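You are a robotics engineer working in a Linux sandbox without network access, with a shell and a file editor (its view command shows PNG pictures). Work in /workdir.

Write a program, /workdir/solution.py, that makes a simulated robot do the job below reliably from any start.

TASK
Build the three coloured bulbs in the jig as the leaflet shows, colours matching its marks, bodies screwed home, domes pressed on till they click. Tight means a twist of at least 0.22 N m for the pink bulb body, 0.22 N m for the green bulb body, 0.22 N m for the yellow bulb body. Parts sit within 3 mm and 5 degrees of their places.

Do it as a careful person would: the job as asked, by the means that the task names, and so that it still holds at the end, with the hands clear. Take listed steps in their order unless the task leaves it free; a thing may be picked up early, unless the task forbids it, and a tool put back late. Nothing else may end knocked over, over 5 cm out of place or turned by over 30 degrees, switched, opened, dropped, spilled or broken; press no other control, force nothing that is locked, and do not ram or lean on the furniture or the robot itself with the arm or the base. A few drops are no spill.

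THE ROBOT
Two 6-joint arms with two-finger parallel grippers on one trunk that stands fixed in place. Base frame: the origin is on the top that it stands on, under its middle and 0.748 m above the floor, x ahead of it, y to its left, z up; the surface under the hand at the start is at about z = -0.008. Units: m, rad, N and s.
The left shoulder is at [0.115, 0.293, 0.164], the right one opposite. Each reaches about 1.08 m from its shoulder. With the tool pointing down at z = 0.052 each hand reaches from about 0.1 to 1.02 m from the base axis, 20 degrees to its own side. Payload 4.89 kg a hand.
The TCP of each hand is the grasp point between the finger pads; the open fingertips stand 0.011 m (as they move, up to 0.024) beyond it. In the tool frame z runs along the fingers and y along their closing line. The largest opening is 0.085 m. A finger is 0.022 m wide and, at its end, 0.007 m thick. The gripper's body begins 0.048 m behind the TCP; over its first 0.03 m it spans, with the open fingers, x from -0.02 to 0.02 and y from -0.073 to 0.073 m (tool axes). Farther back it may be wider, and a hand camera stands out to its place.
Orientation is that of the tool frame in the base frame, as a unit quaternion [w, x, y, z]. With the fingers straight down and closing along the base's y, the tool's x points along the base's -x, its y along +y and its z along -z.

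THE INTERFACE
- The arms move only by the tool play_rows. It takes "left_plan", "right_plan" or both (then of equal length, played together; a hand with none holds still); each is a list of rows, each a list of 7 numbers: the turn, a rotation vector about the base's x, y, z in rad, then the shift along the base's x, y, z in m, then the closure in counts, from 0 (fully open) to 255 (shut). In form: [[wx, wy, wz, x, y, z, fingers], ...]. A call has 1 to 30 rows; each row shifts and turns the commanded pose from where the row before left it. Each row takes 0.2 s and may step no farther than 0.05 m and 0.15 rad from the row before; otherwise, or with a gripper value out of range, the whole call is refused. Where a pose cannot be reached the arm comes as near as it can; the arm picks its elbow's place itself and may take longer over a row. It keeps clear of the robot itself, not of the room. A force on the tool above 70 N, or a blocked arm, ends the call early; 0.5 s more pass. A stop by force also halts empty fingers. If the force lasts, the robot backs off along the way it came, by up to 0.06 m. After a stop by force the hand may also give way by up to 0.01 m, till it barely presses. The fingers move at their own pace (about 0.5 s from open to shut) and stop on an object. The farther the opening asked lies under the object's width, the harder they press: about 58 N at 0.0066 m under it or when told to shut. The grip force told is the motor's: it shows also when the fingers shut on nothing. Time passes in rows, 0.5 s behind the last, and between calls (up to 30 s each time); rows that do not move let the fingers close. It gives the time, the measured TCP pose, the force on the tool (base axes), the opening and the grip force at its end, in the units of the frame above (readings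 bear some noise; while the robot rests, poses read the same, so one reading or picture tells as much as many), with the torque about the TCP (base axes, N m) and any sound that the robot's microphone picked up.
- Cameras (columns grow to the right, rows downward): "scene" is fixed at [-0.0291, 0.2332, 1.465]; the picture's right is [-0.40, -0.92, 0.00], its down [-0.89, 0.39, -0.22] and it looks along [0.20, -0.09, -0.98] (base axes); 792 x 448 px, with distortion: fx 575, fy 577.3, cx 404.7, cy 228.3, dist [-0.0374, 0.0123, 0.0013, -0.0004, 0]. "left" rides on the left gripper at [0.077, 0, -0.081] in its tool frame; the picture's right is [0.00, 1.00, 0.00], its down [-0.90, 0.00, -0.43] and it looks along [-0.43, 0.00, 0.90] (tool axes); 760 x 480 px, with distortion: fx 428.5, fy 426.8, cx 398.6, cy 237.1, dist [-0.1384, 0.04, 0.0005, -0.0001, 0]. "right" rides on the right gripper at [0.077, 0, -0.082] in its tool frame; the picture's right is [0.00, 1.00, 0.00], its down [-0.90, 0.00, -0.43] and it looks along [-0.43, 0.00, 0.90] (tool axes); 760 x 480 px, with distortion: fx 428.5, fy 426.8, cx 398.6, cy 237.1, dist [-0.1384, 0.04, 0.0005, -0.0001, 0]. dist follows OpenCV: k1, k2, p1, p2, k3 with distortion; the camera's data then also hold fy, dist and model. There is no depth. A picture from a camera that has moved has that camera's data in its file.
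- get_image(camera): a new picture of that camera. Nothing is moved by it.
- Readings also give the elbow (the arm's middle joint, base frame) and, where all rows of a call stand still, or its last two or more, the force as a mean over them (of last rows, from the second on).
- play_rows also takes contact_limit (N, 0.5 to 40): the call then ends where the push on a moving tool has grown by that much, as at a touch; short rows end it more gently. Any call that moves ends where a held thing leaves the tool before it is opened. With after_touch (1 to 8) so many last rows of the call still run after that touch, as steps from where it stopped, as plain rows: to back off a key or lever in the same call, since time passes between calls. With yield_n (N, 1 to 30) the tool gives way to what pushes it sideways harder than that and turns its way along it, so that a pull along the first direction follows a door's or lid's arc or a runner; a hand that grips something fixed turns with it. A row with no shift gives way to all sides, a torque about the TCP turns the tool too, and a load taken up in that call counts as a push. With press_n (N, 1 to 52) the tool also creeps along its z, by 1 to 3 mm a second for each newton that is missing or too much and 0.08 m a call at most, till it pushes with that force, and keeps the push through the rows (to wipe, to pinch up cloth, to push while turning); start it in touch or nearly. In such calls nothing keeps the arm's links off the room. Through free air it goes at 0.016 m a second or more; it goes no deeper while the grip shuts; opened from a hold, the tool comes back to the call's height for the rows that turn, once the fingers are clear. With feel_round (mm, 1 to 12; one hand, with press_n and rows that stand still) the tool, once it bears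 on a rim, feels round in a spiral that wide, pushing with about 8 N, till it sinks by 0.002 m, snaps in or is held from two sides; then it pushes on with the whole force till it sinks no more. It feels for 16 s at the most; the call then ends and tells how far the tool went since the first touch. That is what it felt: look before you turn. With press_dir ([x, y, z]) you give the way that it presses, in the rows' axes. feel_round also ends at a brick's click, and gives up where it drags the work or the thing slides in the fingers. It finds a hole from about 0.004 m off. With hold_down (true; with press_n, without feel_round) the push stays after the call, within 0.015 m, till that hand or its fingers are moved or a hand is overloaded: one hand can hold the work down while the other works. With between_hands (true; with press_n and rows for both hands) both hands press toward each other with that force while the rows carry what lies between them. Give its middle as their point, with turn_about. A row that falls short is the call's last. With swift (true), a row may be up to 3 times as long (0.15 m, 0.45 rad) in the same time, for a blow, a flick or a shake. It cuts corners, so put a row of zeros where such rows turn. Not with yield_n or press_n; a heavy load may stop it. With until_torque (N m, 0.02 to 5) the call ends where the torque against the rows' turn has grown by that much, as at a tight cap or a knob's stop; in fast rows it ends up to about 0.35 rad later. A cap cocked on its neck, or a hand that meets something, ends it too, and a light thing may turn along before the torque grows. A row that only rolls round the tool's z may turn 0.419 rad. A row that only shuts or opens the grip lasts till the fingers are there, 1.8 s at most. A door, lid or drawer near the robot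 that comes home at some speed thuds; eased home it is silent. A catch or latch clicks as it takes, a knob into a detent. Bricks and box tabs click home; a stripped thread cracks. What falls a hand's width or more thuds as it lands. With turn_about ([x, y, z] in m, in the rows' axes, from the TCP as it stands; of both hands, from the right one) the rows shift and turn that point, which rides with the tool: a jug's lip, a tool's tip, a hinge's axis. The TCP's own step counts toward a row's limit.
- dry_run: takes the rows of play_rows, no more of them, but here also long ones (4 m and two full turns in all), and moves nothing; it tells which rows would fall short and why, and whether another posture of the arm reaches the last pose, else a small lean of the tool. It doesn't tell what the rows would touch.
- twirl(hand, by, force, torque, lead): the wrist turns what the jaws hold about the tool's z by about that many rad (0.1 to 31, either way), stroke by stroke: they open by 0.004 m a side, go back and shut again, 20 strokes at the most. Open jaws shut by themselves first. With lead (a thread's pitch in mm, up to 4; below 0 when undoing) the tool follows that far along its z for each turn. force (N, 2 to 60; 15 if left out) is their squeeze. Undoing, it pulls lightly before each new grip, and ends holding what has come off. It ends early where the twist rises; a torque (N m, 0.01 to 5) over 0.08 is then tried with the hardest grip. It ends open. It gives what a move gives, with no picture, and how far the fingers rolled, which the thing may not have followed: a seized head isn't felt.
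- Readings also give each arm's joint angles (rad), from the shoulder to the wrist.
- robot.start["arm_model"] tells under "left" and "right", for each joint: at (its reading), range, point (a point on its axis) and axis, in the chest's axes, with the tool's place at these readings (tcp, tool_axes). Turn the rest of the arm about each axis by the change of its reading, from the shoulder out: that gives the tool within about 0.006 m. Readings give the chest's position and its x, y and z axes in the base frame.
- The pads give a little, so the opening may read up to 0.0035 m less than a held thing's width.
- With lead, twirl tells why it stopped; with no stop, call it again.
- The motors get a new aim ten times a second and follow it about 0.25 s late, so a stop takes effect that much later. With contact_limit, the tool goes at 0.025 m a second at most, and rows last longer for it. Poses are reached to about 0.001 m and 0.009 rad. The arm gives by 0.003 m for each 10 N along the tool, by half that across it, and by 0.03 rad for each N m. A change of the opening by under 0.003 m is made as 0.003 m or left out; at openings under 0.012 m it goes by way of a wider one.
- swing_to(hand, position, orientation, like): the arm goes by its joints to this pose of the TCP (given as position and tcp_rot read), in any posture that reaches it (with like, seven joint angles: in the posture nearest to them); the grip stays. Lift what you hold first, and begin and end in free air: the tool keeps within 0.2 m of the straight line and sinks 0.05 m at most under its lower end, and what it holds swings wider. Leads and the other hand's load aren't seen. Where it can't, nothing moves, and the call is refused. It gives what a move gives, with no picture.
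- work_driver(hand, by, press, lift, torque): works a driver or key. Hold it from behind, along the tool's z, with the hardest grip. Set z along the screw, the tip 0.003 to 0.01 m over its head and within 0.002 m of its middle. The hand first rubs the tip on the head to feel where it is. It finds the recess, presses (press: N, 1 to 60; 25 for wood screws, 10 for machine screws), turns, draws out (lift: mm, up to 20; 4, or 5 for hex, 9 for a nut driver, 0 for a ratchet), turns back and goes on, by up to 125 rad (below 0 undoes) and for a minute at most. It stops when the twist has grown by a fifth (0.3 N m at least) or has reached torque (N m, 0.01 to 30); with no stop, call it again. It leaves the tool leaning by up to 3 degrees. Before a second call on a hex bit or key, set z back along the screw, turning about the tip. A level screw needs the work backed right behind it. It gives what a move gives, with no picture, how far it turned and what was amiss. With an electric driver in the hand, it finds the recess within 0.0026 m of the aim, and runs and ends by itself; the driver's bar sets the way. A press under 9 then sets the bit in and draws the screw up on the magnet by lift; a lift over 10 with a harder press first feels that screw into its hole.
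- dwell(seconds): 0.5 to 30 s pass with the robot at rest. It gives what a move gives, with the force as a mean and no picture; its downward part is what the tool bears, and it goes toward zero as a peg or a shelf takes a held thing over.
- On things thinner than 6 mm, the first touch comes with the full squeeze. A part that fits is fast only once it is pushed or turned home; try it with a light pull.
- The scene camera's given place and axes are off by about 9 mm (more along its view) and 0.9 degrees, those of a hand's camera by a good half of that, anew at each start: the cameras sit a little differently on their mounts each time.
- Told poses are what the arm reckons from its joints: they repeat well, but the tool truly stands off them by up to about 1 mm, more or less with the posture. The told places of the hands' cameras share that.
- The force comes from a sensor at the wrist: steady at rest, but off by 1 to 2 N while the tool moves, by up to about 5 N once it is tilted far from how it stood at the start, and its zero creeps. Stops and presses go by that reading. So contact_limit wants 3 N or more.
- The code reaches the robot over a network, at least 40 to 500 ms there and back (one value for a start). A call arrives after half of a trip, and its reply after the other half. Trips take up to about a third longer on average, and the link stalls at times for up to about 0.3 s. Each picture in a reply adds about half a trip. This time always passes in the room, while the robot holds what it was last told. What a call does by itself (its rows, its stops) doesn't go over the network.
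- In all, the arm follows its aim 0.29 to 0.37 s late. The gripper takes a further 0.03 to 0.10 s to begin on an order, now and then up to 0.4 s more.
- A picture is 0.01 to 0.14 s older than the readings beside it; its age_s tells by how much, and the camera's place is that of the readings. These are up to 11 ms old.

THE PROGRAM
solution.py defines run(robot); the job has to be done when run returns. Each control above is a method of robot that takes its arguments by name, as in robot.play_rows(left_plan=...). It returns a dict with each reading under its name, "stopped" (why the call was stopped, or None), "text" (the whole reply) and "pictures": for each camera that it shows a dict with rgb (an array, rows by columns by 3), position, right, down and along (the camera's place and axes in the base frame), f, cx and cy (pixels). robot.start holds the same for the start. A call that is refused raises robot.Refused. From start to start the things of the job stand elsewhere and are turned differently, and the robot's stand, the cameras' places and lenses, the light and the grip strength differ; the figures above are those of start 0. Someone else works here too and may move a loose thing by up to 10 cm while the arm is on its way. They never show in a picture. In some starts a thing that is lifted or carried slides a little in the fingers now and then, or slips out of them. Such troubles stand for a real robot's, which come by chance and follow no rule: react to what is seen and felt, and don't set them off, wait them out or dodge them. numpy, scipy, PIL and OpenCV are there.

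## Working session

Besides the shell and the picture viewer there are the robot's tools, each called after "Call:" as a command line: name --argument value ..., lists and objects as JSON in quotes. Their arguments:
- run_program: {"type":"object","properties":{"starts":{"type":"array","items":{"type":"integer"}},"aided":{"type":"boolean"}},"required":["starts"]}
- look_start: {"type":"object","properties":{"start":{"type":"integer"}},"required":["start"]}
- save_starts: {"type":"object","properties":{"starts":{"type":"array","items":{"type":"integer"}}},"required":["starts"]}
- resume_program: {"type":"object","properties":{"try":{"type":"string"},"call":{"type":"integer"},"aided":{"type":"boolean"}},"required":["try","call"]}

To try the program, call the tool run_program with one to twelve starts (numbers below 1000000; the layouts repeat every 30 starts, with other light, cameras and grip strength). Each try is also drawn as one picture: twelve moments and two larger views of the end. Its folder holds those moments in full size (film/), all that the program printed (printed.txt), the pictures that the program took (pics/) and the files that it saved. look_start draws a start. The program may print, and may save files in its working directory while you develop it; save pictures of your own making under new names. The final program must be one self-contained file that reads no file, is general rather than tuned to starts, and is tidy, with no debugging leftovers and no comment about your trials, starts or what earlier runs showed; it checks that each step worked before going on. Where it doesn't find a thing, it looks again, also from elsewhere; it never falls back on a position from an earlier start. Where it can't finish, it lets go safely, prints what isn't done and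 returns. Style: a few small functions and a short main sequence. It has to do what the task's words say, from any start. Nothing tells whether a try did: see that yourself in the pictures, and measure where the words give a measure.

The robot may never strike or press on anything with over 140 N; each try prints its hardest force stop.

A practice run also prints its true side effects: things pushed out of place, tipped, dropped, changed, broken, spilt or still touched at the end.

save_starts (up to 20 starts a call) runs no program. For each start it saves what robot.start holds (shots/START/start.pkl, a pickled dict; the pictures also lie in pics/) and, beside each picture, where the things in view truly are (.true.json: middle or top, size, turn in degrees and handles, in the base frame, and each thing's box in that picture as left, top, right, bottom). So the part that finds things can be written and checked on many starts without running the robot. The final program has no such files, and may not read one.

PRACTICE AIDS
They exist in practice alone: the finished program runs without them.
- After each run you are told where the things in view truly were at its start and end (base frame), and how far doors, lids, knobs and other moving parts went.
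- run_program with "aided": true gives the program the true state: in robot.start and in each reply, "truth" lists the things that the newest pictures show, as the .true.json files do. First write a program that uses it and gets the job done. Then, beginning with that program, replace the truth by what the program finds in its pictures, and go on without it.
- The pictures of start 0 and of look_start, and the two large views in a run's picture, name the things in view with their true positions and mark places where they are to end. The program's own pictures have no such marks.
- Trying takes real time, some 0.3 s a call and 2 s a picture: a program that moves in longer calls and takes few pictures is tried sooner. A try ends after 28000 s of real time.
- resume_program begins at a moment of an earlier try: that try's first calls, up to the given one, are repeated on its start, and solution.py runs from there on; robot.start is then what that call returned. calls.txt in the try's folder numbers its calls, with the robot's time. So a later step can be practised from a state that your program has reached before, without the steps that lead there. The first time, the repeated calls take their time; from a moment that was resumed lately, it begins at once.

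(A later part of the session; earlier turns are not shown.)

```bash
cd /workdir && ls && wc -l src/*.py && cat build.sh && cat dev.py && cat src/00_head.py src/10_geometry.py src/15_parts.py
```

```text
base0.py
build.sh
cal0.py
cover.py
dev.py
drop.py
drop2.py
drytest.py
ed.py
fake.py
jig0.py
lab.py
lf.sh
lg.sh
pics
runs
sheet.py
shots
solution.py
src
start0
state.py
stats.py
t_ba.py
t_dry.py
t_find.py
t_leaf.py
t_leaf2.py
t_load.py
t_map.py
t_mc.py
t_odd.py
t_plan.py
t_prof.py
t_rack.py
t_route.py
t_scores.py
t_sim.py
t_slip.py
t_state.py
t_zero.py
tmp
truth.py
vis0.py
   10 src/00_head.py
   58 src/10_geometry.py
  151 src/15_parts.py
   73 src/20_arm.py
  123 src/30_view.py
  168 src/35_match.py
   75 src/40_fixtures.py
  247 src/50_hand.py
  158 src/60_bench.py
  252 src/70_grasp.py
  203 src/80_job.py
 1518 total
#!/bin/sh
cd /workdir; if [ "$1" = final ]; then cat src/*.py > solution.py; else cat src/*.py dev.py $1 > solution.py; fi; python -c "import ast;ast.parse(open('solution.py').read())" && wc -l solution.py


# ---- development logging (never part of the final file)
import time as _t, pickle as _p, traceback as _tb
_L=[]; _B=[None]; _V=[]
def _log(*a): _L.append(f"{_B[0].reading['t']:7.1f} c{_N[0]} "+' '.join(str(x) for x in a))
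_N=[0]; _TR=[[]]
def _mm(v): return (np.asarray(v)*1000).round(1).tolist()
def _true(t):
    c=[u for u in _TR[0] if u['name']==t.name]
    if not c: return ''
    u=min(c,key=lambda u:np.linalg.norm(t.middle-u['centre'])); return f"| true {u['centre']} tilt {u['tilt']} err {_mm(t.middle-u['centre'])}"
def _wrap(name,fmt,owner=None):
    f=getattr(owner,name) if owner else globals()[name]
    def g(*a,**k):
        try: r=f(*a,**k)
        except Trouble as e:
            if not getattr(e,'told',0): e.told=1; _log('TROUBLE in',name,':',e,_S[-3:],[(h.pose[:3,3].round(3).tolist(),h.opening,float(h.read('finger_force'))) for h in _B[0].hands if h.pose[0,3]>-.15])
            raise
        s=fmt(r,*a,**k)
        if s is not None: _log(name,s)
        return r
    setattr(owner,name,g) if owner else globals().__setitem__(name,g)
import sys as _s
def _fit(r,t,views,*a,**k):
    who=_s._getframe(2).f_code.co_name
    if who=='fit_load': pass
    elif who!='part_near': return f"{who} {t.name} sc {r.score:.2f} d {_mm(r.middle-t.middle)} lean {np.degrees(lean(r.pose)):.1f} {_true(r)}"
_S=[]
_wrap('fitted',_fit)
def _cl(r,h,v):
    t=replace(h.load,pose=h.pose@h.load.pose); s=f"{t.name} sc {' '.join(_S[:2])} {max(_S)} lean {np.degrees(lean(t.pose)):.1f} {h.opening} {h.read('finger_force')} {_true(t)}"; _S.clear(); return s
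_wrap('fit_load',lambda r,*a:_S.append(f'{r.score:.2f}'))
_wrap('check_load',_cl)
_wrap('calibrate',lambda r,h,v,j:f"{h.side} {len(v)} {h.camera_error.round(4)} {r[:3,3].round(4)}")
_wrap('find_fixture',lambda r,f,v,*a:f"{r[0][:2,3].round(3)} {r[1]:.2f}" if len(v)>1 else None)
_wrap('find_parts',lambda r,k,c,*a:f"{c} {k.name} "+' '.join(f"{t.middle.round(3)} {np.degrees(lean(t.pose)):.0f} sc {t.score:.2f}" for t in r))
_wrap('plan_grasp',lambda r,b,t,*a:r and f"==== {t.name} {t.middle.round(3)} {r[0].side} tilt {np.degrees(np.arccos(np.clip(-r[2][2,2],-1,1))):.0f} open {r[3]:.3f}")
_wrap('feel',lambda r,h,p,*a,**k:f"{r} off {_mm(h.pose[:3,3]-p[:3,3])} F {h.read('force')}",Hand)
_wrap('close_on',lambda r,h,*a:f"{h.opening} {h.read('finger_force')}",Hand)
_wrap('winding_route',lambda r,*a:len(r),Router)
_wrap('look',lambda r,h:_V.append(dict(n=_N[0],side=h.side,pose=h.pose,opening=h.opening,err=h.camera_error.copy(),errs={u.side:u.camera_error for u in h.bench.hands},truth=_TR[0],table=h.bench.table,things=[(t.kind.name,t.colour,t.pose.copy()) for t in h.bench.things()],load=h.load and (h.load.kind.name,h.load.colour,h.load.pose.copy()),fixed=h.bench.fixed)),Hand)
_wrap('screw_home',lambda r,h,*a:f"T {h.read('ft_torque')} F {h.read('force')}")
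for _n in ('take_hold','lift','recover','insert','set_down','press_home','check_built','let_go','hand_over','free_spot'): _wrap(_n,lambda *a,**k:None)
_init=Bench.__init__
def _i(s,robot): _B[0]=s; _init(s,robot)
Bench.__init__=_i
_run=run
def run(robot):
    class R:
        def __getattr__(s,k):
            f=getattr(robot,k)
            if k not in('play_rows','get_image','dwell','dry_run'): return f
            def g(**kw):
                _N[0]+=1; r=f(**kw); _TR[0]=r.get('truth',_TR[0])
                if k=='play_rows':
                    sd='left' if 'left_plan' in kw else 'right'; tx=r['text']
                    if 'heard' in tx: _log('HEARD',tx[tx.index('heard'):][:50].split('\n')[0],len(kw[sd+'_plan']))
                    if 'until_torque' in kw: _log('turn',len(kw[sd+'_plan']),(r['stopped'] or '')[:18],r[sd+'_ft_torque'],r[sd+'_force'])
                    elif _s._getframe(3).f_code.co_name=='screw_home': _L[-1]+=f" {r[sd+'_ft_torque'][2]}"
                    elif r['stopped'] and 'contact_limit' not in kw: _log('STOPPED',r['stopped'][:150])
                return r
            return g
    t0=_t.time()
    try: _run(R()); end='END'
    except Exception: end='CRASH '+_tb.format_exc()
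    b=_B[0]; _V[-1].update(errs={u.side:u.camera_error for u in b.hands},last=dict(table=b.table,fixed=b.fixed,things=[(t.kind.name,t.colour,t.pose.copy()) for t in b.things()],hands={u.side:(u.pose,u.opening) for u in b.hands}))
    _log(end); open('log.txt','w').write('\n'.join(_L)); _p.dump(_V,open('views.pkl','wb'))
    LF=[t['centre'] for v in _V for t in v['truth'] if t['name']=='leaflet']
    print(end[-150:],'leaflet moved',np.ptp(LF,axis=0).max().round(3) if LF else '?',[len(b)-1 for b in _B[0].bulbs.values()],'cpu',round(_t.process_time()),'wall',round(_t.time()-t0),'MB',__import__('resource').getrusage(0).ru_maxrss//1024)
"""Builds three coloured bulbs in the jig: bodies, drivers, heat sinks, light discs, domes."""
from contextlib import suppress
from dataclasses import dataclass, replace
from functools import cache, cached_property
from itertools import chain

import cv2
import numpy as np
from scipy.spatial.transform import Rotation

# ---------------------------------------------------------------- geometry

UP = np.array([0.0, 0.0, 1.0])
DOWNWARD = np.diag([-1.0, 1.0, -1.0])


def unit(v):
    return v / np.maximum(np.linalg.norm(v, axis=-1, keepdims=True), 1e-12)


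def turn(axis, angle):
    """Rotation matrices about the x, y or z axis."""
    return Rotation.from_rotvec(np.multiply.outer(angle, np.eye(3)["xyz".index(axis)])).as_matrix()


def pose_of(position=(0, 0, 0), rotation=np.eye(3)):
    position = np.asarray(position, float)
    pose = np.zeros(np.broadcast_shapes(position.shape[:-1], rotation.shape[:-2]) + (4, 4))
    pose[..., :3, :3], pose[..., :3, 3], pose[..., 3, 3] = rotation, position, 1
    return pose


def moved(pose, change):
    """The pose turned about its own origin by change[:3] and shifted by change[3:]."""
    return pose_of(pose[:3, 3] + change[3:], Rotation.from_rotvec(change[:3]).as_matrix() @ pose[:3, :3])


def change_between(a, b):
    return np.r_[Rotation.from_matrix(b[:3, :3] @ a[:3, :3].T).as_rotvec(), b[:3, 3] - a[:3, 3]]


def raised(pose, height):
    return pose_of(UP * height) @ pose


def to_world(pose, points):
    return points @ np.swapaxes(pose[..., :3, :3], -1, -2) + (pose[..., None, :3, 3] if pose.ndim > 2 else pose[:3, 3])


def to_local(pose, points):
    return (points - pose[:3, 3]) @ np.linalg.inv(pose[:3, :3]).T


def lean(pose):
    """Angle between the pose's z axis and straight up."""
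    return np.arccos(np.clip(pose[..., 2, 2], -1, 1))


def distance_to(solid, points):
    """Signed distance to a box (pose, three half sizes) or a cylinder (pose, radius and half height)."""
    pose, half = solid
    p = abs(to_local(pose, points))
    if len(half) == 2:
        p = np.stack([np.hypot(p[..., 0], p[..., 1]), p[..., 2]], -1)
    out = p - half
    return np.linalg.norm(np.maximum(out, 0), axis=-1) + np.minimum(out.max(-1), 0)


# ---------------------------------------------------------------- the parts

COLOURS = ("pink", "green", "yellow")


@dataclass(frozen=True)
class Grip:
    width: float
    height: float               # over the part's foot
    lowest: float               # the fingertips stay above this height
    squeeze: float = 0.011      # how far under the width the fingers aim


@dataclass(frozen=True, eq=False)
class Kind:
    """A turned part. Its outline lists radius and height in mm and the finish from there on, outside first."""
    name: str
    outline: tuple
    finish: str = ""            # by which it is spotted, besides its own colour
    leans: tuple = (0.0,)       # of its axis, in the ways that it can lie
    grips: tuple = ()           # the first is for building, the second for getting it out of a bad lie
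    seat: float = 0.0           # of the placed part's foot over the table
    entry: float = 0.0          # how far over its seat the part is still free
    leeway: float = 0.004       # a touch this near to the seat's height means that the part is in
    travel: float = 0.0         # how far it sinks from its seat when it is made fast
    squashes: tuple = (0.0,)    # shares of its width that it may lose in the grip

    @cached_property
    def corners(self):
        return np.array([corner[:2] for corner in self.outline]) / 1000

    @cached_property
    def normals(self):
        return unit(np.diff(self.corners, axis=0)[:, ::-1] * [1, -1])

    @cached_property
    def radius(self):
        return self.corners[:, 0].max()

    @cached_property
    def height(self):
        return self.corners[:, 1].max()

    @cached_property
    def section(self):
        """Where there is material, by height and radius in quarter millimetres."""
        image = np.zeros((400, 400), np.uint8)
        cv2.fillPoly(image, [np.int32(self.corners * 4000)], 1)
        return cv2.polylines(image, [np.int32(self.corners * 4000)], False, 0, 3) > 0

    def distance(self, points):
        """From points in the part's frame to its surface."""
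        flat = np.stack([np.hypot(points[..., 0], points[..., 1]), points[..., 2]], -1)[..., None, :] - self.corners[:-1]
        sides = np.diff(self.corners, axis=0)
        share = np.clip((flat * sides).sum(-1) / (sides ** 2).sum(-1), 0, 1)
        return np.linalg.norm(flat - share[..., None] * sides, axis=-1).min(-1)


BODY = Kind("bulb body", (
    (0, 0, "dull"), (8, 0, "dull"), (11.9, 4.3, "dull"), (12.4, 17, "pale"), (16.5, 34, "pale"), (27.4, 51.2, "own"),
    (28.3, 61.8, "white"), (19.9, 61.8, "pale"), (18, 55.4, "pale"), (10, 35.2, "pale"), (10, 26, "pale"), (0, 26, "")),
    finish="white", leans=(0, 1.2, np.pi), grips=(Grip(0.0555, 0.058, 0.044), Grip(0.024, 0.011, 0.003)),
    seat=0.0276, entry=0.019, travel=0.0058)
DRIVER = Kind("bulb driver", (
    (0, 0, "blue"), (8.5, 0, "blue"), (9.8, 1.4, "blue"), (9.8, 26.5, "blue"), (8.5, 28, "blue"), (6.1, 28, "white"), (6, 44, "dull"),
    (6, 48.5, "pale"), (6, 51, "pale"), (4.6, 53, "pale"), (0, 53, "")),
    finish="blue", leans=(0, np.pi / 2), grips=(Grip(0.012, 0.043, 0.038), Grip(0.0194, 0.02, 0.012)),
    seat=0.048, entry=0.04, leeway=0.0055)
SINK = Kind("heat sink", (
    (7.2, 0, "white"), (18, 0, "dull"), (19.4, 5.6, "white"), (23, 5.6, "dull"), (23, 13.05, "pale"), (21.55, 15, "white"),
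    (6.3, 15, "dull"), (7.2, 0, "")),
    finish="white", leans=(0, 0.4, np.pi / 2, np.pi), grips=(Grip(0.0455, 0.01, 0.0075),), seat=0.0781, entry=0.027, leeway=0.003)
DISC = Kind("light disc", (
    (6.5, 0, "own"), (19.9, 0, "own"), (20.2, 3, "own"), (9.6, 3, "pale"), (9.65, 12.1, "white"), (6.35, 12.1, "dull"), (6.5, 0, "")),
    leans=(0, 0.4, 2.4, np.pi), grips=(Grip(0.0192, 0.008, 0.0045), Grip(0.04, 0.0015, 0.0015)), seat=0.093, entry=0.012)
DOME = Kind("bulb dome", (
    (24.3, 0, "own"), (28.3, 0, "own"), (29.2, 5.5, "own"), (29.3, 15, "own"), (27.9, 22.8, "own"), (25.7, 27.9, "own"), (22.9, 33, "own"),
    (15.1, 39.4, "own"), (7, 41.8, "own"), (0, 42.3, "own"), (0, 39, "own"), (19, 31, "own"), (25, 12, "own"), (24.3, 0, "")),
    leans=(0, 0.55, 1.9, np.pi), grips=(Grip(0.0555, 0.011, 0.003, 0.004),), seat=0.085, entry=0.025, travel=0.0013,
    squashes=(0.015, 0.035, 0.055, 0.075, 0.095, 0.115))
SOCKET = Kind("socket", (
    (0, 12, "dark"), (30, 12, "dark"), (30, 14, "dull"), (19.8, 22.2, "dark"), (20, 43, "dull"), (15.1, 43, "dark"), (14, 21.8, "dull"),
    (0, 21.8, "")))
RING = Kind("ring", ((0, 6, "wood"), (17.8, 6, "dark"), (17.8, 26, "pale"), (13.8, 26, "dark"), (13.8, 6, "wood"), (0, 6, "")))


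def swept(outline, angles):
    """Radius and height, turned about the z axis."""
    radius, height, angles = np.broadcast_arrays(outline[..., 0], outline[..., 1], angles)
    return np.stack([radius * np.cos(angles), radius * np.sin(angles), height], -1)


@dataclass(eq=False)
class Thing:
    kind: Kind
    colour: str
    pose: np.ndarray            # origin in the middle of the foot, z along the axis
    score: float = 0.0

    @property
    def name(self):
        return f"{self.colour} {self.kind.name}".strip()

    @property
    def middle(self):
        return to_world(self.pose, UP * self.kind.height / 2)

    def solids(self):
        """A stack of three cylinders that covers the thing."""
        radii, heights = self.kind.corners.T
        levels = np.linspace(0, self.kind.height, 4)
        wide = [radii[(heights > a - 0.009) & (heights < b + 0.007)].max() for a, b in zip(levels, levels[1:])]
        return [(self.pose @ pose_of(UP * (a + levels[1] / 2)), (r, levels[1] / 2)) for a, r in zip(levels, wide)]

    def hull(self):
        return to_world(self.pose, swept(self.kind.corners[1:10, None], np.arange(10) * np.pi / 5).reshape(-1, 3))

    def hides(self, points, eye):
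        points, eye = to_local(self.pose, points), to_local(self.pose, eye)
        rays = unit(eye - points)
        nearest = ((UP * self.kind.height / 2 - points) * rays).sum(1)
        along = np.maximum(nearest[:, None] + np.arange(-0.042, 0.042, 0.001), 0.001)
        x, y, z = 4000 * (points[:, None] + along[..., None] * rays[:, None]).T
        return self.kind.section[tuple(np.clip([z, np.hypot(x, y)], 0, 399).astype(int))].any(0)

    def contour(self, view, others=()):
        """Points on the edges that the view should show, and the edges' directions there."""
        corners, normals = self.kind.corners, self.kind.normals
        eye = to_local(self.pose, view.pose[:3, 3])
        bearing = np.arctan2(eye[1], eye[0])
        gain, bar = normals[:, 0] * np.hypot(eye[0], eye[1]), (normals * (corners[:-1] - [0, eye[2]])).sum(1)
        points, directions = [], []
        for i, (a, b) in enumerate(zip(corners, corners[1:])):
            angles = np.linspace(-np.pi, np.pi, int(a[0] * 2500), endpoint=False)
            before, after = gain[i - 1] * np.cos(angles) > bar[i - 1], gain[i] * np.cos(angles) > bar[i]
            sharp = normals[i - 1] @ normals[i] < 0.3 or self.kind.outline[i - 1][2] != self.kind.outline[i][2]
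            angles = bearing + angles[before | after if sharp else before ^ after]
            points.append(swept(a, angles))
            directions.append(swept(np.array([1, 0]), angles + np.pi / 2))
            if abs(bar[i]) < abs(gain[i]) and a[0] + b[0] > 0:
                line = np.linspace(a, b, int(np.linalg.norm(b - a) * 400) + 2)[1:-1]
                for angle in bearing + np.arccos(bar[i] / gain[i]) * np.array([-1, 1]):
                    points.append(swept(line, angle))
                    directions.append(swept(unit(b - a) + 0 * line, angle))
        points, directions = to_world(self.pose, np.vstack(points)), np.vstack(directions) @ self.pose[:3, :3].T
        seen = view.locate(points)[2]
        for thing in (self, *others):
            seen[seen] = ~thing.hides(points[seen], view.pose[:3, 3])
        return points[seen], directions[seen]
```

```bash
cd /workdir && cat src/50_hand.py src/60_bench.py
```

```text
# ---------------------------------------------------------------- moving a hand

WIDE, MOST_ROWS = 0.085, 30
PARKED = np.array([-2.75, -0.35, 1.95, 1.6, np.pi / 2, 0])


class Trouble(Exception):
    """A step did not work."""


def gap(centres, radii, other_centres, other_radii):
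    apart = np.linalg.norm(centres[:, :, None] - other_centres[:, None], axis=-1)
    return (apart - radii[:, None] - other_radii).min((1, 2))


def viewpoint(point, heading, distance, tilt):
    """Tool pose whose camera looks at the point, facing the heading; a tilt of 0.44 looks straight down."""
    rotation = turn("z", heading) @ turn("y", tilt) @ DOWNWARD
    return pose_of(point - rotation @ (CAMERA_AT + CAMERA_ALONG * distance), rotation)


class Hand:
    def __init__(self, bench, side):
        self.bench, self.side = bench, side
        self.aim, self.free_moves = self.pose, 1
        self.closure = 0.0
        self.load = None            # the held thing, with its pose in the tool's frame
        self.grip = None            # by which it is held
        self.camera_error = np.zeros(6)

    def read(self, name):
        return np.array(self.bench.reading[f"{self.side}_{name}"])

    @property
    def pose(self):
        return pose_of(self.read("position"), Rotation.from_quat(np.roll(self.read("tcp_rot"), -1)).as_matrix())

    @property
    def opening(self):
        return float(self.read("opening"))

    @property
    def other(self):
        return next(hand for hand in self.bench.hands if hand is not self)

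    def is_at(self, pose, leeway=0.006):
        return np.linalg.norm(self.pose[:3, 3] - pose[:3, 3]) < leeway

    def balls(self, poses, opening):
        centres, radii = arm_balls(self.side, joints_for(self.side, poses)[0])
        hand = hand_balls(opening)
        return np.concatenate([centres, to_world(poses, hand[:, :3])], 1), np.r_[radii, hand[:, 3]]

    def clearance(self, poses, opening, load=None, ignore=(), other_at=None):
        """Room left round the arm, the hand and its load at each pose; below zero where the pose can't be taken."""
        room = np.full(len(poses), -1.0)
        usable = joints_for(self.side, poses)[1]
        if not usable.any():
            return room
        other_at = tool_pose(self.other.side, PARKED) if other_at is None else other_at
        centres, radii = self.balls(poses[usable], opening)
        gaps = [gap(centres[:, 25:], radii[25:], centres[:, :14], radii[:14]) - 0.02,
                *(gap(centres[:, part], radii[part], centres[:, 17:27], radii[17:27]) - 0.031 for part in (np.s_[32:-9], np.s_[-5:])),
                (gap(centres[:, 6:], radii[6:], *self.other.balls(other_at[None], self.other.opening)) - 0.012) / 2]
        centres, radii = centres[:, 6:], radii[6:] + 0.008 * (radii[6:] > 0.024)
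        gaps.append(np.sign((centres[:, 8:, 2] - radii[8:]).min(1) - self.bench.table - self.bench.headroom))
        if load is not None:
            carried = to_world(poses[usable], load.hull())
            centres, radii = np.concatenate([centres, carried], 1), np.r_[radii, np.full(carried.shape[1], 0.002)]
        gaps += [(distance_to(solid, centres) - radii).min(1) for solid in self.bench.solids(ignore)]
        room[usable] = np.min(gaps, 0)
        return room

    def look(self):
        return View(self, self.bench.robot.get_image(camera=self.side)["pictures"][self.side])

    def track_aim(self, goal, stopped):
        """Rows count from the commanded pose, which is not told: it is averaged from the poses measured in free air."""
        miss = change_between(goal, self.pose)
        held_back = not stopped and self.read("force") @ unit(miss[3:]) > 4.5
        upset = stopped or np.linalg.norm(miss * [0.1, 0.1, 0.1, 1, 1, 1]) > 0.0025
        self.free_moves = 0 if upset else min(self.free_moves + 1, 5)
        self.aim = goal if held_back else moved(goal, miss / max(self.free_moves, 1))

    def plan(self, poses):
        return {f"{self.side}_plan": [[*map(float, change_between(a, b)), self.closure] for a, b in zip([self.aim, *poses], poses)]}

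    def can_follow(self, poses):
        """Whether the robot reaches the poses, which are thinned out to one call's rows."""
        thinned = poses[::-int(np.ceil(len(poses) / MOST_ROWS))][::-1]
        with suppress(self.bench.robot.Refused):
            return "fall short" not in self.bench.robot.dry_run(**self.plan(thinned))["text"]
        return False

    def play(self, poses, **options):
        """Run through the poses, one a row. Returns False if the move was stopped early."""
        for first in range(0, len(poses), MOST_ROWS):
            part = poses[first:first + MOST_ROWS]
            if not self.can_follow(part):
                raise Trouble(f"the {self.side} arm can't follow a move")
            stopped = self.bench.play_rows(self.plan(part), **options)
            self.track_aim(part[-1], stopped)
            if self.load and "left the tool" in (stopped or ""):
                raise Trouble(f"the {self.load.name} slipped out of the {self.side} hand")
            if stopped:
                return False
        return True

    def line(self, pose, step):
        change = change_between(self.aim, pose)
        count = int(max(np.linalg.norm(change[:3]) / 0.14, np.linalg.norm(change[3:]) / step)) + 1
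        return [moved(self.aim, change * (i + 1) / count) for i in range(count)]

    def slide(self, pose, step=0.02):
        self.arrive(self.line(pose, step))

    def feel(self, pose, step=0.004, limit=5):
        """Move slowly in a straight line. Returns True if the hand touched something on the way."""
        touched = not self.play(self.line(pose, step), contact_limit=limit)
        if not touched and not self.is_at(pose, 0.005 + limit / 2000):
            raise Trouble(f"the {self.side} hand does not reach there")
        return touched

    def arrive(self, poses):
        if not self.play([*poses, poses[-1], poses[-1]]) or not self.is_at(poses[-1]):
            raise Trouble(f"the {self.side} hand did not arrive: {self.bench.reading['stopped'] or 'it fell short'}")

    def open_to(self, width):
        self.closure = float(np.clip(255 * (1 - width / WIDE), 0, 255))
        self.play([self.aim])

    def holds(self):
        return abs(self.opening - self.grip.width) < 0.005 and self.read("finger_force") > 2

    def is_laden(self):
        return self.load is not None and self.opening > 0.004 and self.read("finger_force") > 2

    def close_on(self, grip):
        self.grip = grip
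        self.open_to(grip.width - grip.squeeze)
        self.play([self.aim] * 2)
        if not self.holds():
            raise Trouble(f"the {self.side} fingers did not close on the part")

    def travel(self, goal):
        self.arrive(Router(self, goal).way())

    def rise(self):
        if self.aim[2, 3] < 0.16:
            with suppress(Trouble):
                self.travel(raised(self.aim, 0.17 - self.aim[2, 3]))

    def park(self):
        rest = tool_pose(self.side, PARKED)
        if not self.is_at(rest, 0.02):
            self.rise()
            self.travel(rest)

    def look_from(self, poses):
        """Views from those of the poses that the hand can get to."""
        views = []
        for pose in poses:
            if self.clearance(pose[None], self.opening)[0] > 0.012:
                self.other.park()
                with suppress(Trouble):
                    self.travel(pose)
                    views.append(self.look())
        return views


class Router:
    """Finds a way for a hand that is clear of everything known."""

    def __init__(self, hand, goal):
        self.hand, self.ends = hand, np.array([hand.aim, goal])
        self.tight = np.maximum(self.room(self.ends), -0.01) - 0.003

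    def joints(self, poses):
        return joints_for(self.hand.side, np.array(poses))[0]

    def room(self, poses):
        return self.hand.clearance(poses, self.hand.opening, self.hand.load, other_at=self.hand.other.pose)

    def sweep(self, stops):
        """Poses, a row apart, that join the stops with the joints turning evenly and the height changing evenly."""
        joints, poses = self.joints(stops), []
        for a, b, start, end in zip(joints, joints[1:], stops, stops[1:]):
            rough = tool_pose(self.hand.side, np.linspace(a, b, 9))
            changes = np.array([change_between(p, q) for p, q in zip(rough, rough[1:])]).reshape(-1, 2, 3)
            count = int(8 * (np.linalg.norm(changes, axis=2) / [0.135, 0.036]).max()) + 2
            leg = tool_pose(self.hand.side, np.linspace(a, b, count))
            leg[:, 2, 3] = np.linspace(start[2, 3], end[2, 3], count)
            poses += [*leg[1:], leg[-1]]
        return np.array(poses)

    def clear(self, stops, margin):
        """Whether the way keeps the margin; near its ends it may be as tight as they are."""
        if not joints_for(self.hand.side, np.array(stops[1:]))[1].all():
            return False
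        poses = self.sweep(stops)
        poses = np.array([moved(a, change_between(a, b) * share) for a, b in zip([stops[0], *poses], poses) for share in (0.5, 1)])
        away = np.linalg.norm(poses[:, None, :3, 3] - self.ends[:, :3, 3], axis=2)
        needed = np.minimum(margin, (self.tight + 0.15 * np.maximum(away - 0.03, 0)).min(1))
        return all((self.room(poses[i::4]) >= needed[i::4]).all() for i in (1, 3, 0, 2))

    def plain_routes(self):
        """Lists of stops from here to the goal: low ones first, and with the arm folded where it swings far."""
        here, goal = self.ends
        start, end = self.joints(self.ends)
        folded = [tool_pose(self.hand.side, [joints[0], *PARKED[1:5], joints[5]]) for joints in np.linspace(start, end, 7)]
        detours = [[], [folded[3]], [folded[1], folded[5]]]
        for detour in detours[::-1] if abs(end[0] - start[0]) > 2 else detours:
            yield [here, *detour, goal]
            for height in (0.08, 0.11, 0.14, 0.17, 0.21, 0.26, 0.33, 0.42):
                up, down = ([raised(pose, height - pose[2, 3])] if pose[2, 3] < height else [] for pose in self.ends)
                yield [here, *up, *detour, *down, goal]

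    def winding_route(self, seed):
        """Stops found by growing trees of clear moves from both ends until they meet."""
        rng, trees = np.random.default_rng(seed), [[[end]] for end in self.ends]
        middle = (self.joints(self.ends).mean(0) + PARKED * [0, 1, 1, 1, 1, 0]) / [1, 2, 2, 2, 2, 1]
        for i in range(400):
            target, grown = middle + rng.normal(size=6) * [0.9, 0.4, 0.4, 0.5, 0.2, 1], []
            for tree, stride in zip(trees[::1 - 2 * (i % 2)], (0.5, np.inf)):
                towards = target - self.joints([stops[-1] for stops in tree])
                lengths = np.linalg.norm(towards * [1, 1, 1, 0.7, 0.5, 0.3], axis=1)
                near = lengths.argmin()
                target = target - towards[near] * max(0, 1 - stride / lengths[near])
                stops = tree[near] + [tool_pose(self.hand.side, target)]
                if not self.clear(stops[-2:], 0.004):
                    break
                tree.append(stops)
                grown.append(stops)
            if len(grown) == 2:
                return trees[0][-1] + trees[1][-1][-2::-1]
        raise Trouble(f"the {self.hand.side} arm finds no clear way")

    def way(self):
        if self.tight[1] < -0.005:
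            raise Trouble(f"the {self.hand.side} hand has no room there")
        plain = (stops for margin in (0.015, 0.004) for stops in self.plain_routes() if self.clear(stops, margin))
        for poses in map(self.sweep, chain(plain, map(self.winding_route, range(3)))):
            if self.hand.can_follow(poses):
                return poses
        raise Trouble(f"the {self.hand.side} arm can't follow any clear way")


# ---------------------------------------------------------------- what stands where

STAGES = (BODY, DRIVER, SINK, DISC, DOME)
PARTS = [(kind, colour, 1) for kind in (DOME, DISC, BODY) for colour in COLOURS] + [(DRIVER, "", 3), (SINK, "", 3)]
# Looks for the right hand: x and y of the point looked at, and the heading. The left hand mirrors them.
SURVEY = [(0.4, -0.55, -1.05), (0.35, -0.5, 1.75), (0.5, -0.15, 3.14), (0.35, -0.1, 1.57), (0.43, -0.05, 0),
          (0.15, 0.1, 0.52), (0, 0.25, 0)]
OUTSKIRTS = [(-0.17, -0.62, -2.4), (0.08, -0.7, -1.57), (0.4, -0.7, -0.7), (0.7, -0.5, 0), (0.3, -0.4, 0), (0.05, -0.12, 1.57)]
SECOND_SURVEY = [(x + 0.03, y + 0.1, heading + 0.4) for x, y, heading in OUTSKIRTS + SURVEY]
FAR_CORNERS = pose_of(rotation=turn("z", np.radians([-45, 45])))
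JIG_LOOKS = [(-1.57, 0.75), (-1.57, 0.05), (0, 0), (0, 0.85), (1.57, 0.75), (1.57, 0.05), (3.14, 0), (3.14, 0.8)]


def walls(depth):
    return [(pose_of([depth + 1, 0, 0]), (1, 2, 2))] + [(pose_of([0, y, 0]), (2, 1, 2)) for y in (-2.02, 2.02)]


class Bench:
    def __init__(self, robot):
        self.robot, self.reading, self.replies = robot, robot.start, []
        self.hands = [Hand(self, "left"), Hand(self, "right")]
        self.knocks = 0
        self.table = -0.005
        self.headroom = 0.12        # kept over the table while its things are unknown
        self.fixed = [(pose_of([0.72, 0, 0.1]), (0.19, 0.52, 0.175))] + walls(0.76)
        self.extent = np.full(len(FAR_CORNERS), 0.45)   # how far towards the table's corners parts were seen
        self.loose = []
        self.bulbs = {}             # by colour: the socket and the parts built on it

    def play_rows(self, plan, **options):
        """Run the rows. Returns why they were stopped, if they were."""
        try:
            self.reading = self.robot.play_rows(**plan, **options)
        except self.robot.Refused as refusal:
            raise Trouble(f"a move was refused: {refusal}") from refusal
        self.replies.append(self.reading["text"])
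        self.knocks += "passed its limit" in (self.reading["stopped"] or "") and "contact_limit" not in options
        return self.reading["stopped"]

    @property
    def middle(self):
        return np.mean([bulb[0].middle for bulb in self.bulbs.values()], 0)

    def things(self):
        return self.loose + [part for bulb in self.bulbs.values() for part in bulb[1:]]

    def around(self, thing):
        return [other for other in self.things() if other is not thing and np.linalg.norm(other.middle - thing.middle) < 0.12]

    def solids(self, ignore=()):
        """All that is to be kept clear of, with the table's far corners, where other things may stand."""
        corners = [(corner @ pose_of([extent + 1.13, 0, self.table]), (1, 2, 0.08)) for corner, extent in zip(FAR_CORNERS, self.extent)]
        return MAST + self.fixed + corners + [solid for thing in self.things() if thing not in ignore for solid in thing.solids()]

    def survey(self, looks):
        return [view for hand in self.hands[::-1] for view in hand.look_from(
            MIRROR[hand.side] @ viewpoint(np.array([x, y, 0]), heading, 0.45, 0.3) @ MIRROR[hand.side] for x, y, heading in looks)]

    def look_round(self, point):
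        """Views of a point from several sides."""
        views = []
        for distance, tilt, headings in ((0.33, 0, (-2.4, -0.8, 0.8, 2.4)), (0.36, 0.7, (-1.6, 0, 1.6, 3.1)), (0.42, -0.2, (-1.6, 0, 1.6, 3.1))):
            for hand in sorted(self.hands, key=lambda hand: np.linalg.norm(hand.pose[:3, 3] - point)):
                if sum(view.locate(point)[2] for view in views) < 3:
                    views += hand.look_from(viewpoint(point, heading, distance, tilt) for heading in headings)
        return views

    def find_fixtures(self, views):
        jig, jig_score = find_fixture(JIG, views, self.table)
        beyond = (pose_of(jig[:3, 3] + [0.28, 0, 0]), (0.14, 0.25, 1))
        leaflet, leaflet_score = find_fixture(LEAFLET, views, self.table, lambda points: distance_to(beyond, points) < 0, 0.012)
        if min(jig_score, leaflet_score) < 0.55:
            raise Trouble("the jig or the leaflet is not to be seen")
        return leaflet, jig

    def note_fixtures(self, *poses):
        self.fixed = [(pose @ part, half) for pose, (_, solids) in zip(poses, (LEAFLET, JIG, RACK)) for part, half in solids]
        self.fixed += walls(poses[0][0, 3] + 0.2)

    def explore(self):
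        """Find the fixtures, set both cameras right on the jig, and find the parts."""
        for hand in self.hands:
            hand.slide(raised(hand.aim, 0.36 - hand.aim[2, 3]))
        views = self.survey(SURVEY)
        try:
            leaflet, jig = self.find_fixtures(views)
        except Trouble:
            views += self.survey(SECOND_SURVEY)
            leaflet, jig = self.find_fixtures(views)
        self.note_fixtures(leaflet, jig)
        for hand in self.hands:
            close = hand.look_from(jig @ viewpoint(UP * 0.02, heading, 0.29, tilt) for heading, tilt in JIG_LOOKS)
            jig = calibrate(hand, close + [view for view in views if view.hand is hand and view.locate(jig[:3, 3])[2]], jig)
            views += close
        for view in views:
            view.mount()
        self.table = leaflet[2, 3] = jig[2, 3]
        self.note_fixtures(leaflet, jig, find_rack([view for view in views if view.locate(jig[:3, 3])[2]], jig))
        self.bulbs = {mark_colour(jig @ socket, views): [Thing(SOCKET, "", jig @ socket)] for socket in SOCKETS}
        if len(self.bulbs) < len(SOCKETS):
            raise Trouble("the jig's marks can't be told apart")
        for looks in (OUTSKIRTS, SECOND_SURVEY):
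            if self.notice(views, least=0.57):
                views += self.survey(looks)
        self.notice(views)
        self.headroom = 0.001

    def possible(self, thing):
        x, y, z = thing.middle
        return (-0.15 < x < 0.9 and abs(y) < 0.9 and z > self.table and distance_to(self.fixed[0], thing.middle) > 0
                and not any(overlap(thing, other) for other in self.around(thing)))

    def missing(self, kind, colour, count):
        return count - sum(thing.kind is kind and thing.colour == colour for thing in self.things())

    def notice(self, views, least=0.0):
        """Add the missing parts that the views show at least so clearly. Returns how many are still missing."""
        for kind, colour, count in PARTS:
            if self.missing(kind, colour, count):
                found = find_parts(kind, colour, self.missing(kind, colour, count), views, self.table, self.possible)
                self.loose += [thing for thing in found if thing.score > least]
        for thing in self.loose:
            self.extent = np.maximum(self.extent, FAR_CORNERS[:, :3, 0] @ thing.middle)
            if lean(thing.pose) < 0.1:
                height = thing.pose[2, 3] if thing.pose[2, 3] > self.table + 0.0035 else self.table
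                thing.pose = pose_of([*thing.middle[:2], height])
        return sum(self.missing(*part) for part in PARTS)

    def seat(self, bulb, kind):
        """The pose of such a part when it is put on the bulb."""
        return pose_of([*bulb[:2][-1].pose[:2, 3], self.table + kind.seat])

    def notice_on_bulbs(self, lost, views):
        """Add the lost part if it lies on one of the bulbs."""
        found = []
        for bulb in self.bulbs.values():
            top = to_world(bulb[-1].pose, UP * bulb[-1].kind.height)
            found.append(part_near(lost.kind, lost.colour, top, views, top[2] - 0.02))
            if len(bulb) == STAGES.index(lost.kind) + 1:
                guesses = [replace(lost, pose=raised(self.seat(bulb, lost.kind), up)) for up in (-lost.kind.travel, 0.004, 0.012)]
                found += [fitted(guess, views, FREE / 2, self.around(guess), reaches=(12, 8, 5, 3, 2)) for guess in guesses]
        found = [thing for thing in found if thing.score > 0.55 and (not lost.colour or shows(thing, lost.colour, views) > 0.2)
                 and not any(other.kind is lost.kind and overlap(thing, other) for other in self.things())]
        self.loose += sorted(found, key=lambda thing: thing.score)[-1:]

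    def search(self, lost, point):
        """Look for a lost part round a point, then all over the table."""
        known, views = len(self.loose), self.look_round(point)
        self.notice(views)
        if len(self.loose) == known:
            views += self.look_round(self.middle + UP * 0.04)
            self.notice_on_bulbs(lost, views)
        for looks in (SURVEY, OUTSKIRTS):
            if len(self.loose) == known:
                views += self.survey(looks)
                self.notice(views)
```

```bash
cd /workdir && cat src/80_job.py
```

```text
# ---------------------------------------------------------------- building

PITCH, FACET = 0.0038, np.pi / 5
TIGHT, FULL_TWIST, HARDEST_PRESS = 0.22, 0.44, 54


def seat_of(hand, bulb, kind, view):
    """Where the view puts the foot of the next part on the bulb."""
    base = bulb[:2][-1]
    others = hand.bench.around(base) + [replace(hand.load, pose=hand.pose @ hand.load.pose)]
    seen = fitted(base, [view], [1e-5, 1e-5, 1e-5, 0.002, 0.002, 1e-5], others)
    if seen.score < 0.4 or np.linalg.norm(seen.middle - base.middle) > 0.004:
        raise Trouble(f"the {base.name} is not as it was")
    return np.r_[seen.pose[:2, 3], hand.bench.table + kind.seat]


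def carry_to(hand, bulb):
    """Bring the load over the bulb, a little aside so that the camera sees both."""
    kind = hand.load.kind
    poses = poses_over(hand, bulb[0].pose[:3, 3] + UP * kind.seat)
    above = raised(poses, kind.entry + 0.018) @ pose_of([-0.012, 0, 0])
    room = np.minimum(hand.clearance(poses, hand.opening + 0.014, ignore=bulb), hand.clearance(above, hand.opening, hand.load))
    roll, now = joints_for(hand.side, poses)[0][:, 5], joints_for(hand.side, hand.pose[None])[0][0, 5]
    hand.travel(above[(np.minimum(room, 0.012) - 0.0005 * abs(roll - now) - 0.001 * abs(roll)).argmax()])


def insert(hand, bulb):
    """Lower the load into its place until it rests there; later attempts aim a little aside and push harder."""
    kind = hand.load.kind
    carry_to(hand, bulb)
    above = hand.aim
    for attempt in range(6):
        view = hand.look()
        check_load(hand, view)
        if not is_straight(hand.load):
            raise Trouble(f"the {hand.load.name} has turned in the fingers")
        nudge = swept(np.array([0.0007 * max(attempt - 1, 0) ** 0.5, 0]), 2.4 * attempt)
        push = 5 if kind is DOME else 5 + 2 * attempt
        pose = poses_over(hand, seat_of(hand, bulb, kind, view) + nudge, np.eye(3))
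        hand.slide(raised(pose, kind.entry + 0.004), 0.007)
        touched = hand.feel(raised(pose, 0.007), 0.004, push) or hand.feel(raised(pose, -kind.leeway - push / 2500), 0.0015, push)
        if touched and abs(hand.pose[2, 3] - pose[2, 3]) < kind.leeway:
            return
        hand.slide(raised(pose, kind.entry + 0.004), 0.007)
        hand.slide(above, 0.007)
    raise Trouble(f"the {hand.load.name} does not go in")


def screw_home(hand):
    """Turn the held body clockwise, stroke by stroke, until it takes the full twist or all that the fingers can give."""
    axis = (hand.pose @ hand.load.pose)[:3, 3]
    hand.load = None

    def turned(angles, lead=PITCH):
        poses = pose_of(axis - np.outer(angles, UP) * lead / (2 * np.pi), turn("z", -angles)) @ pose_of(-axis) @ hand.aim
        return poses[np.cumprod(hand.clearance(poses, hand.grip.width + 0.014) > 0.002, dtype=bool)]

    careful = twist = times_tight = 0
    for _ in range(200):
        stroke = turned(np.arange(1, 48) * 0.12)
        if not len(stroke):
            hand.open_to(hand.grip.width + 0.014)
            back = turned(-np.arange(1, 46) * FACET / 5, 0)
            hand.arrive([hand.aim, *back[:len(back) // 5 * 5]])
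            hand.close_on(hand.grip)
        elif not careful:
            careful = 0 if hand.play(stroke, until_torque=0.1) else 5
        else:
            hand.play(turned(np.full(3, 0.012 if twist < 0.17 else 0.008)))
            twist = hand.read("ft_torque")[2]
            if twist > FULL_TWIST and hand.play([hand.aim] * 2) and hand.read("ft_torque")[2] > FULL_TWIST - 0.06:
                return
            times_tight += twist > TIGHT + 0.03
            careful = 5 if twist > 0.07 else careful - 1
    if times_tight < 5:
        raise Trouble("the bulb body does not get tight")


def press_home(hand, dome, since):
    """Press on the dome's top with shut fingers, ever harder by the arm's give, until it has clicked."""
    def clicked():
        return any("snap" in text or "click" in text for text in hand.bench.replies[since:])
    above, top = hand.aim, pose_of(to_world(dome.pose, UP * DOME.height) + UP * fingertip(0), hand.aim[:3, :3])
    hand.open_to(0)
    hand.slide(raised(top, 0.008), 0.005)
    touched = hand.feel(raised(top, -0.005), 0.0015, 3)
    for _ in range(14):
        if touched and not clicked() and hand.read("force")[2] < HARDEST_PRESS:
            touched = hand.play([raised(hand.aim, -0.0015), *[raised(hand.aim, -0.003)] * 3])
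    hand.play(hand.line(raised(top, 0.015), 0.005))
    hand.slide(above, 0.008)
    hand.open_to(WIDE)
    if not clicked():
        raise Trouble(f"the {dome.name} does not click")


def check_built(hand, bulb, thing):
    """Look, from other sides too if need be, that the part sits in its place on the bulb, and note that place exactly."""
    thing.pose = raised(hand.bench.seat(bulb, thing.kind), -thing.kind.travel)
    further = (view for heading in (-1.6, 0, 1.6) for view in hand.look_from([viewpoint(thing.middle, heading, 0.19, 0)]))
    for view in chain([hand.look()], further):
        seen = fitted(thing, [view], [0.02, 0.02, 1e-5, 0.002, 0.002, 0.001], hand.bench.around(thing))
        if seen.score > 0.4 and lean(seen.pose) < 0.08 and np.linalg.norm(seen.middle - thing.middle) < 0.003:
            thing.pose[:2, 3] = to_world(seen.pose, UP * thing.kind.height)[:2]
            return
    raise Trouble(f"the {thing.name} does not sit right")


def in_place(bench, thing, bulb):
    x, y, z = to_local(bench.seat(bulb, thing.kind), thing.pose[:3, 3])
    return np.hypot(x, y) < 0.003 and -0.003 - thing.kind.travel < z < 0.003 and lean(thing.pose) < 0.1


def choose(bench, kind, colour):
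    """The loose part for a bulb that is nearest to it."""
    for looks in (SECOND_SURVEY, None):
        parts = [thing for thing in bench.loose if thing.kind is kind and thing.colour in (colour, "")]
        if parts:
            return min(parts, key=lambda thing: np.linalg.norm(thing.middle - bench.bulbs[colour][0].middle))
        if looks:
            bench.notice(bench.survey(looks))
    raise Trouble(f"no {kind.name} is to be found for the {colour} bulb")


def recover(hand, thing):
    """Empty the hands, take them out of the way and find the thing again."""
    bench, known = hand.bench, len(hand.bench.loose)
    empty_hands(bench)
    if len(bench.loose) > known:
        return
    if hand.aim[2, 3] < 0.16:
        with suppress(Trouble):
            let_go(hand, thing.kind)
    point = thing.middle if thing in bench.loose else np.r_[hand.pose[:2, 3], bench.table]
    bench.loose = [other for other in bench.loose if other is not thing]
    hand.rise()
    bench.search(thing, point)


def build(bench, kind, colour):
    """Put one part on a bulb and make it fast."""
    bulb, failed, since = bench.bulbs[colour], [], len(bench.replies)
    for _ in range(10):
        if bench.knocks > 1:
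            raise Trouble("something unseen is in the arms' way")
        wanted = choose(bench, kind, colour)
        thing, hand, grip, grasp, opening = next_pick(bench, wanted, failed)
        try:
            hand.other.park()
            take_hold(hand, thing, grip, grasp, opening)
            bench.loose.remove(thing)
            if thing is not wanted or not in_place(bench, thing, bulb):
                lift(hand)
                if thing is not wanted or not is_straight(hand.load, 0.1) or grip is not kind.grips[0]:
                    set_down(hand, 0.0 if thing is wanted else 0.2)
                    continue
                insert(hand, bulb)
            if kind is BODY:
                screw_home(hand)
            let_go(hand, kind)
            check_built(hand, bulb, thing)
            if kind is DOME:
                press_home(hand, thing, since)
                check_built(hand, bulb, thing)
            return bulb.append(thing)
        except Trouble as trouble:
            print(f"Trying again: {trouble}.")
            failed.append(grasp)
            recover(hand, thing)
    raise Trouble(f"the {kind.name} could not be put on the {colour} bulb")


def build_stage(bench, kind):
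    """Add that kind of part to each bulb that is ready for it; parts that lie by the jig come first, while there is room."""
    lying = [thing.colour for thing in bench.loose if thing.kind is kind and lean(thing.pose) > 0.1]
    for colour in sorted(COLOURS, key=lambda colour: colour not in lying):
        if len(bench.bulbs[colour]) == STAGES.index(kind) + 1:
            try:
                build(bench, kind, colour)
            except Trouble as trouble:
                print(f"Giving up the {colour} bulb: {trouble}.")
                withdraw(bench)


def withdraw(bench):
    """Empty the hands and take them clear of the work."""
    empty_hands(bench)
    for hand in bench.hands:
        with suppress(Trouble):
            hand.park()


def run(robot):
    bench = Bench(robot)
    try:
        bench.explore()
        for kind in STAGES:
            build_stage(bench, kind)
    except Trouble as trouble:
        print(f"Giving up: {trouble}.")
    withdraw(bench)
    undone = [f"the {colour} bulb's {kind.name}" for colour in COLOURS for kind in STAGES[len(bench.bulbs.get(colour, [])[1:]):]]
    print(f"Not done: {', '.join(undone)}." if undone else "All three bulbs are built.")
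```

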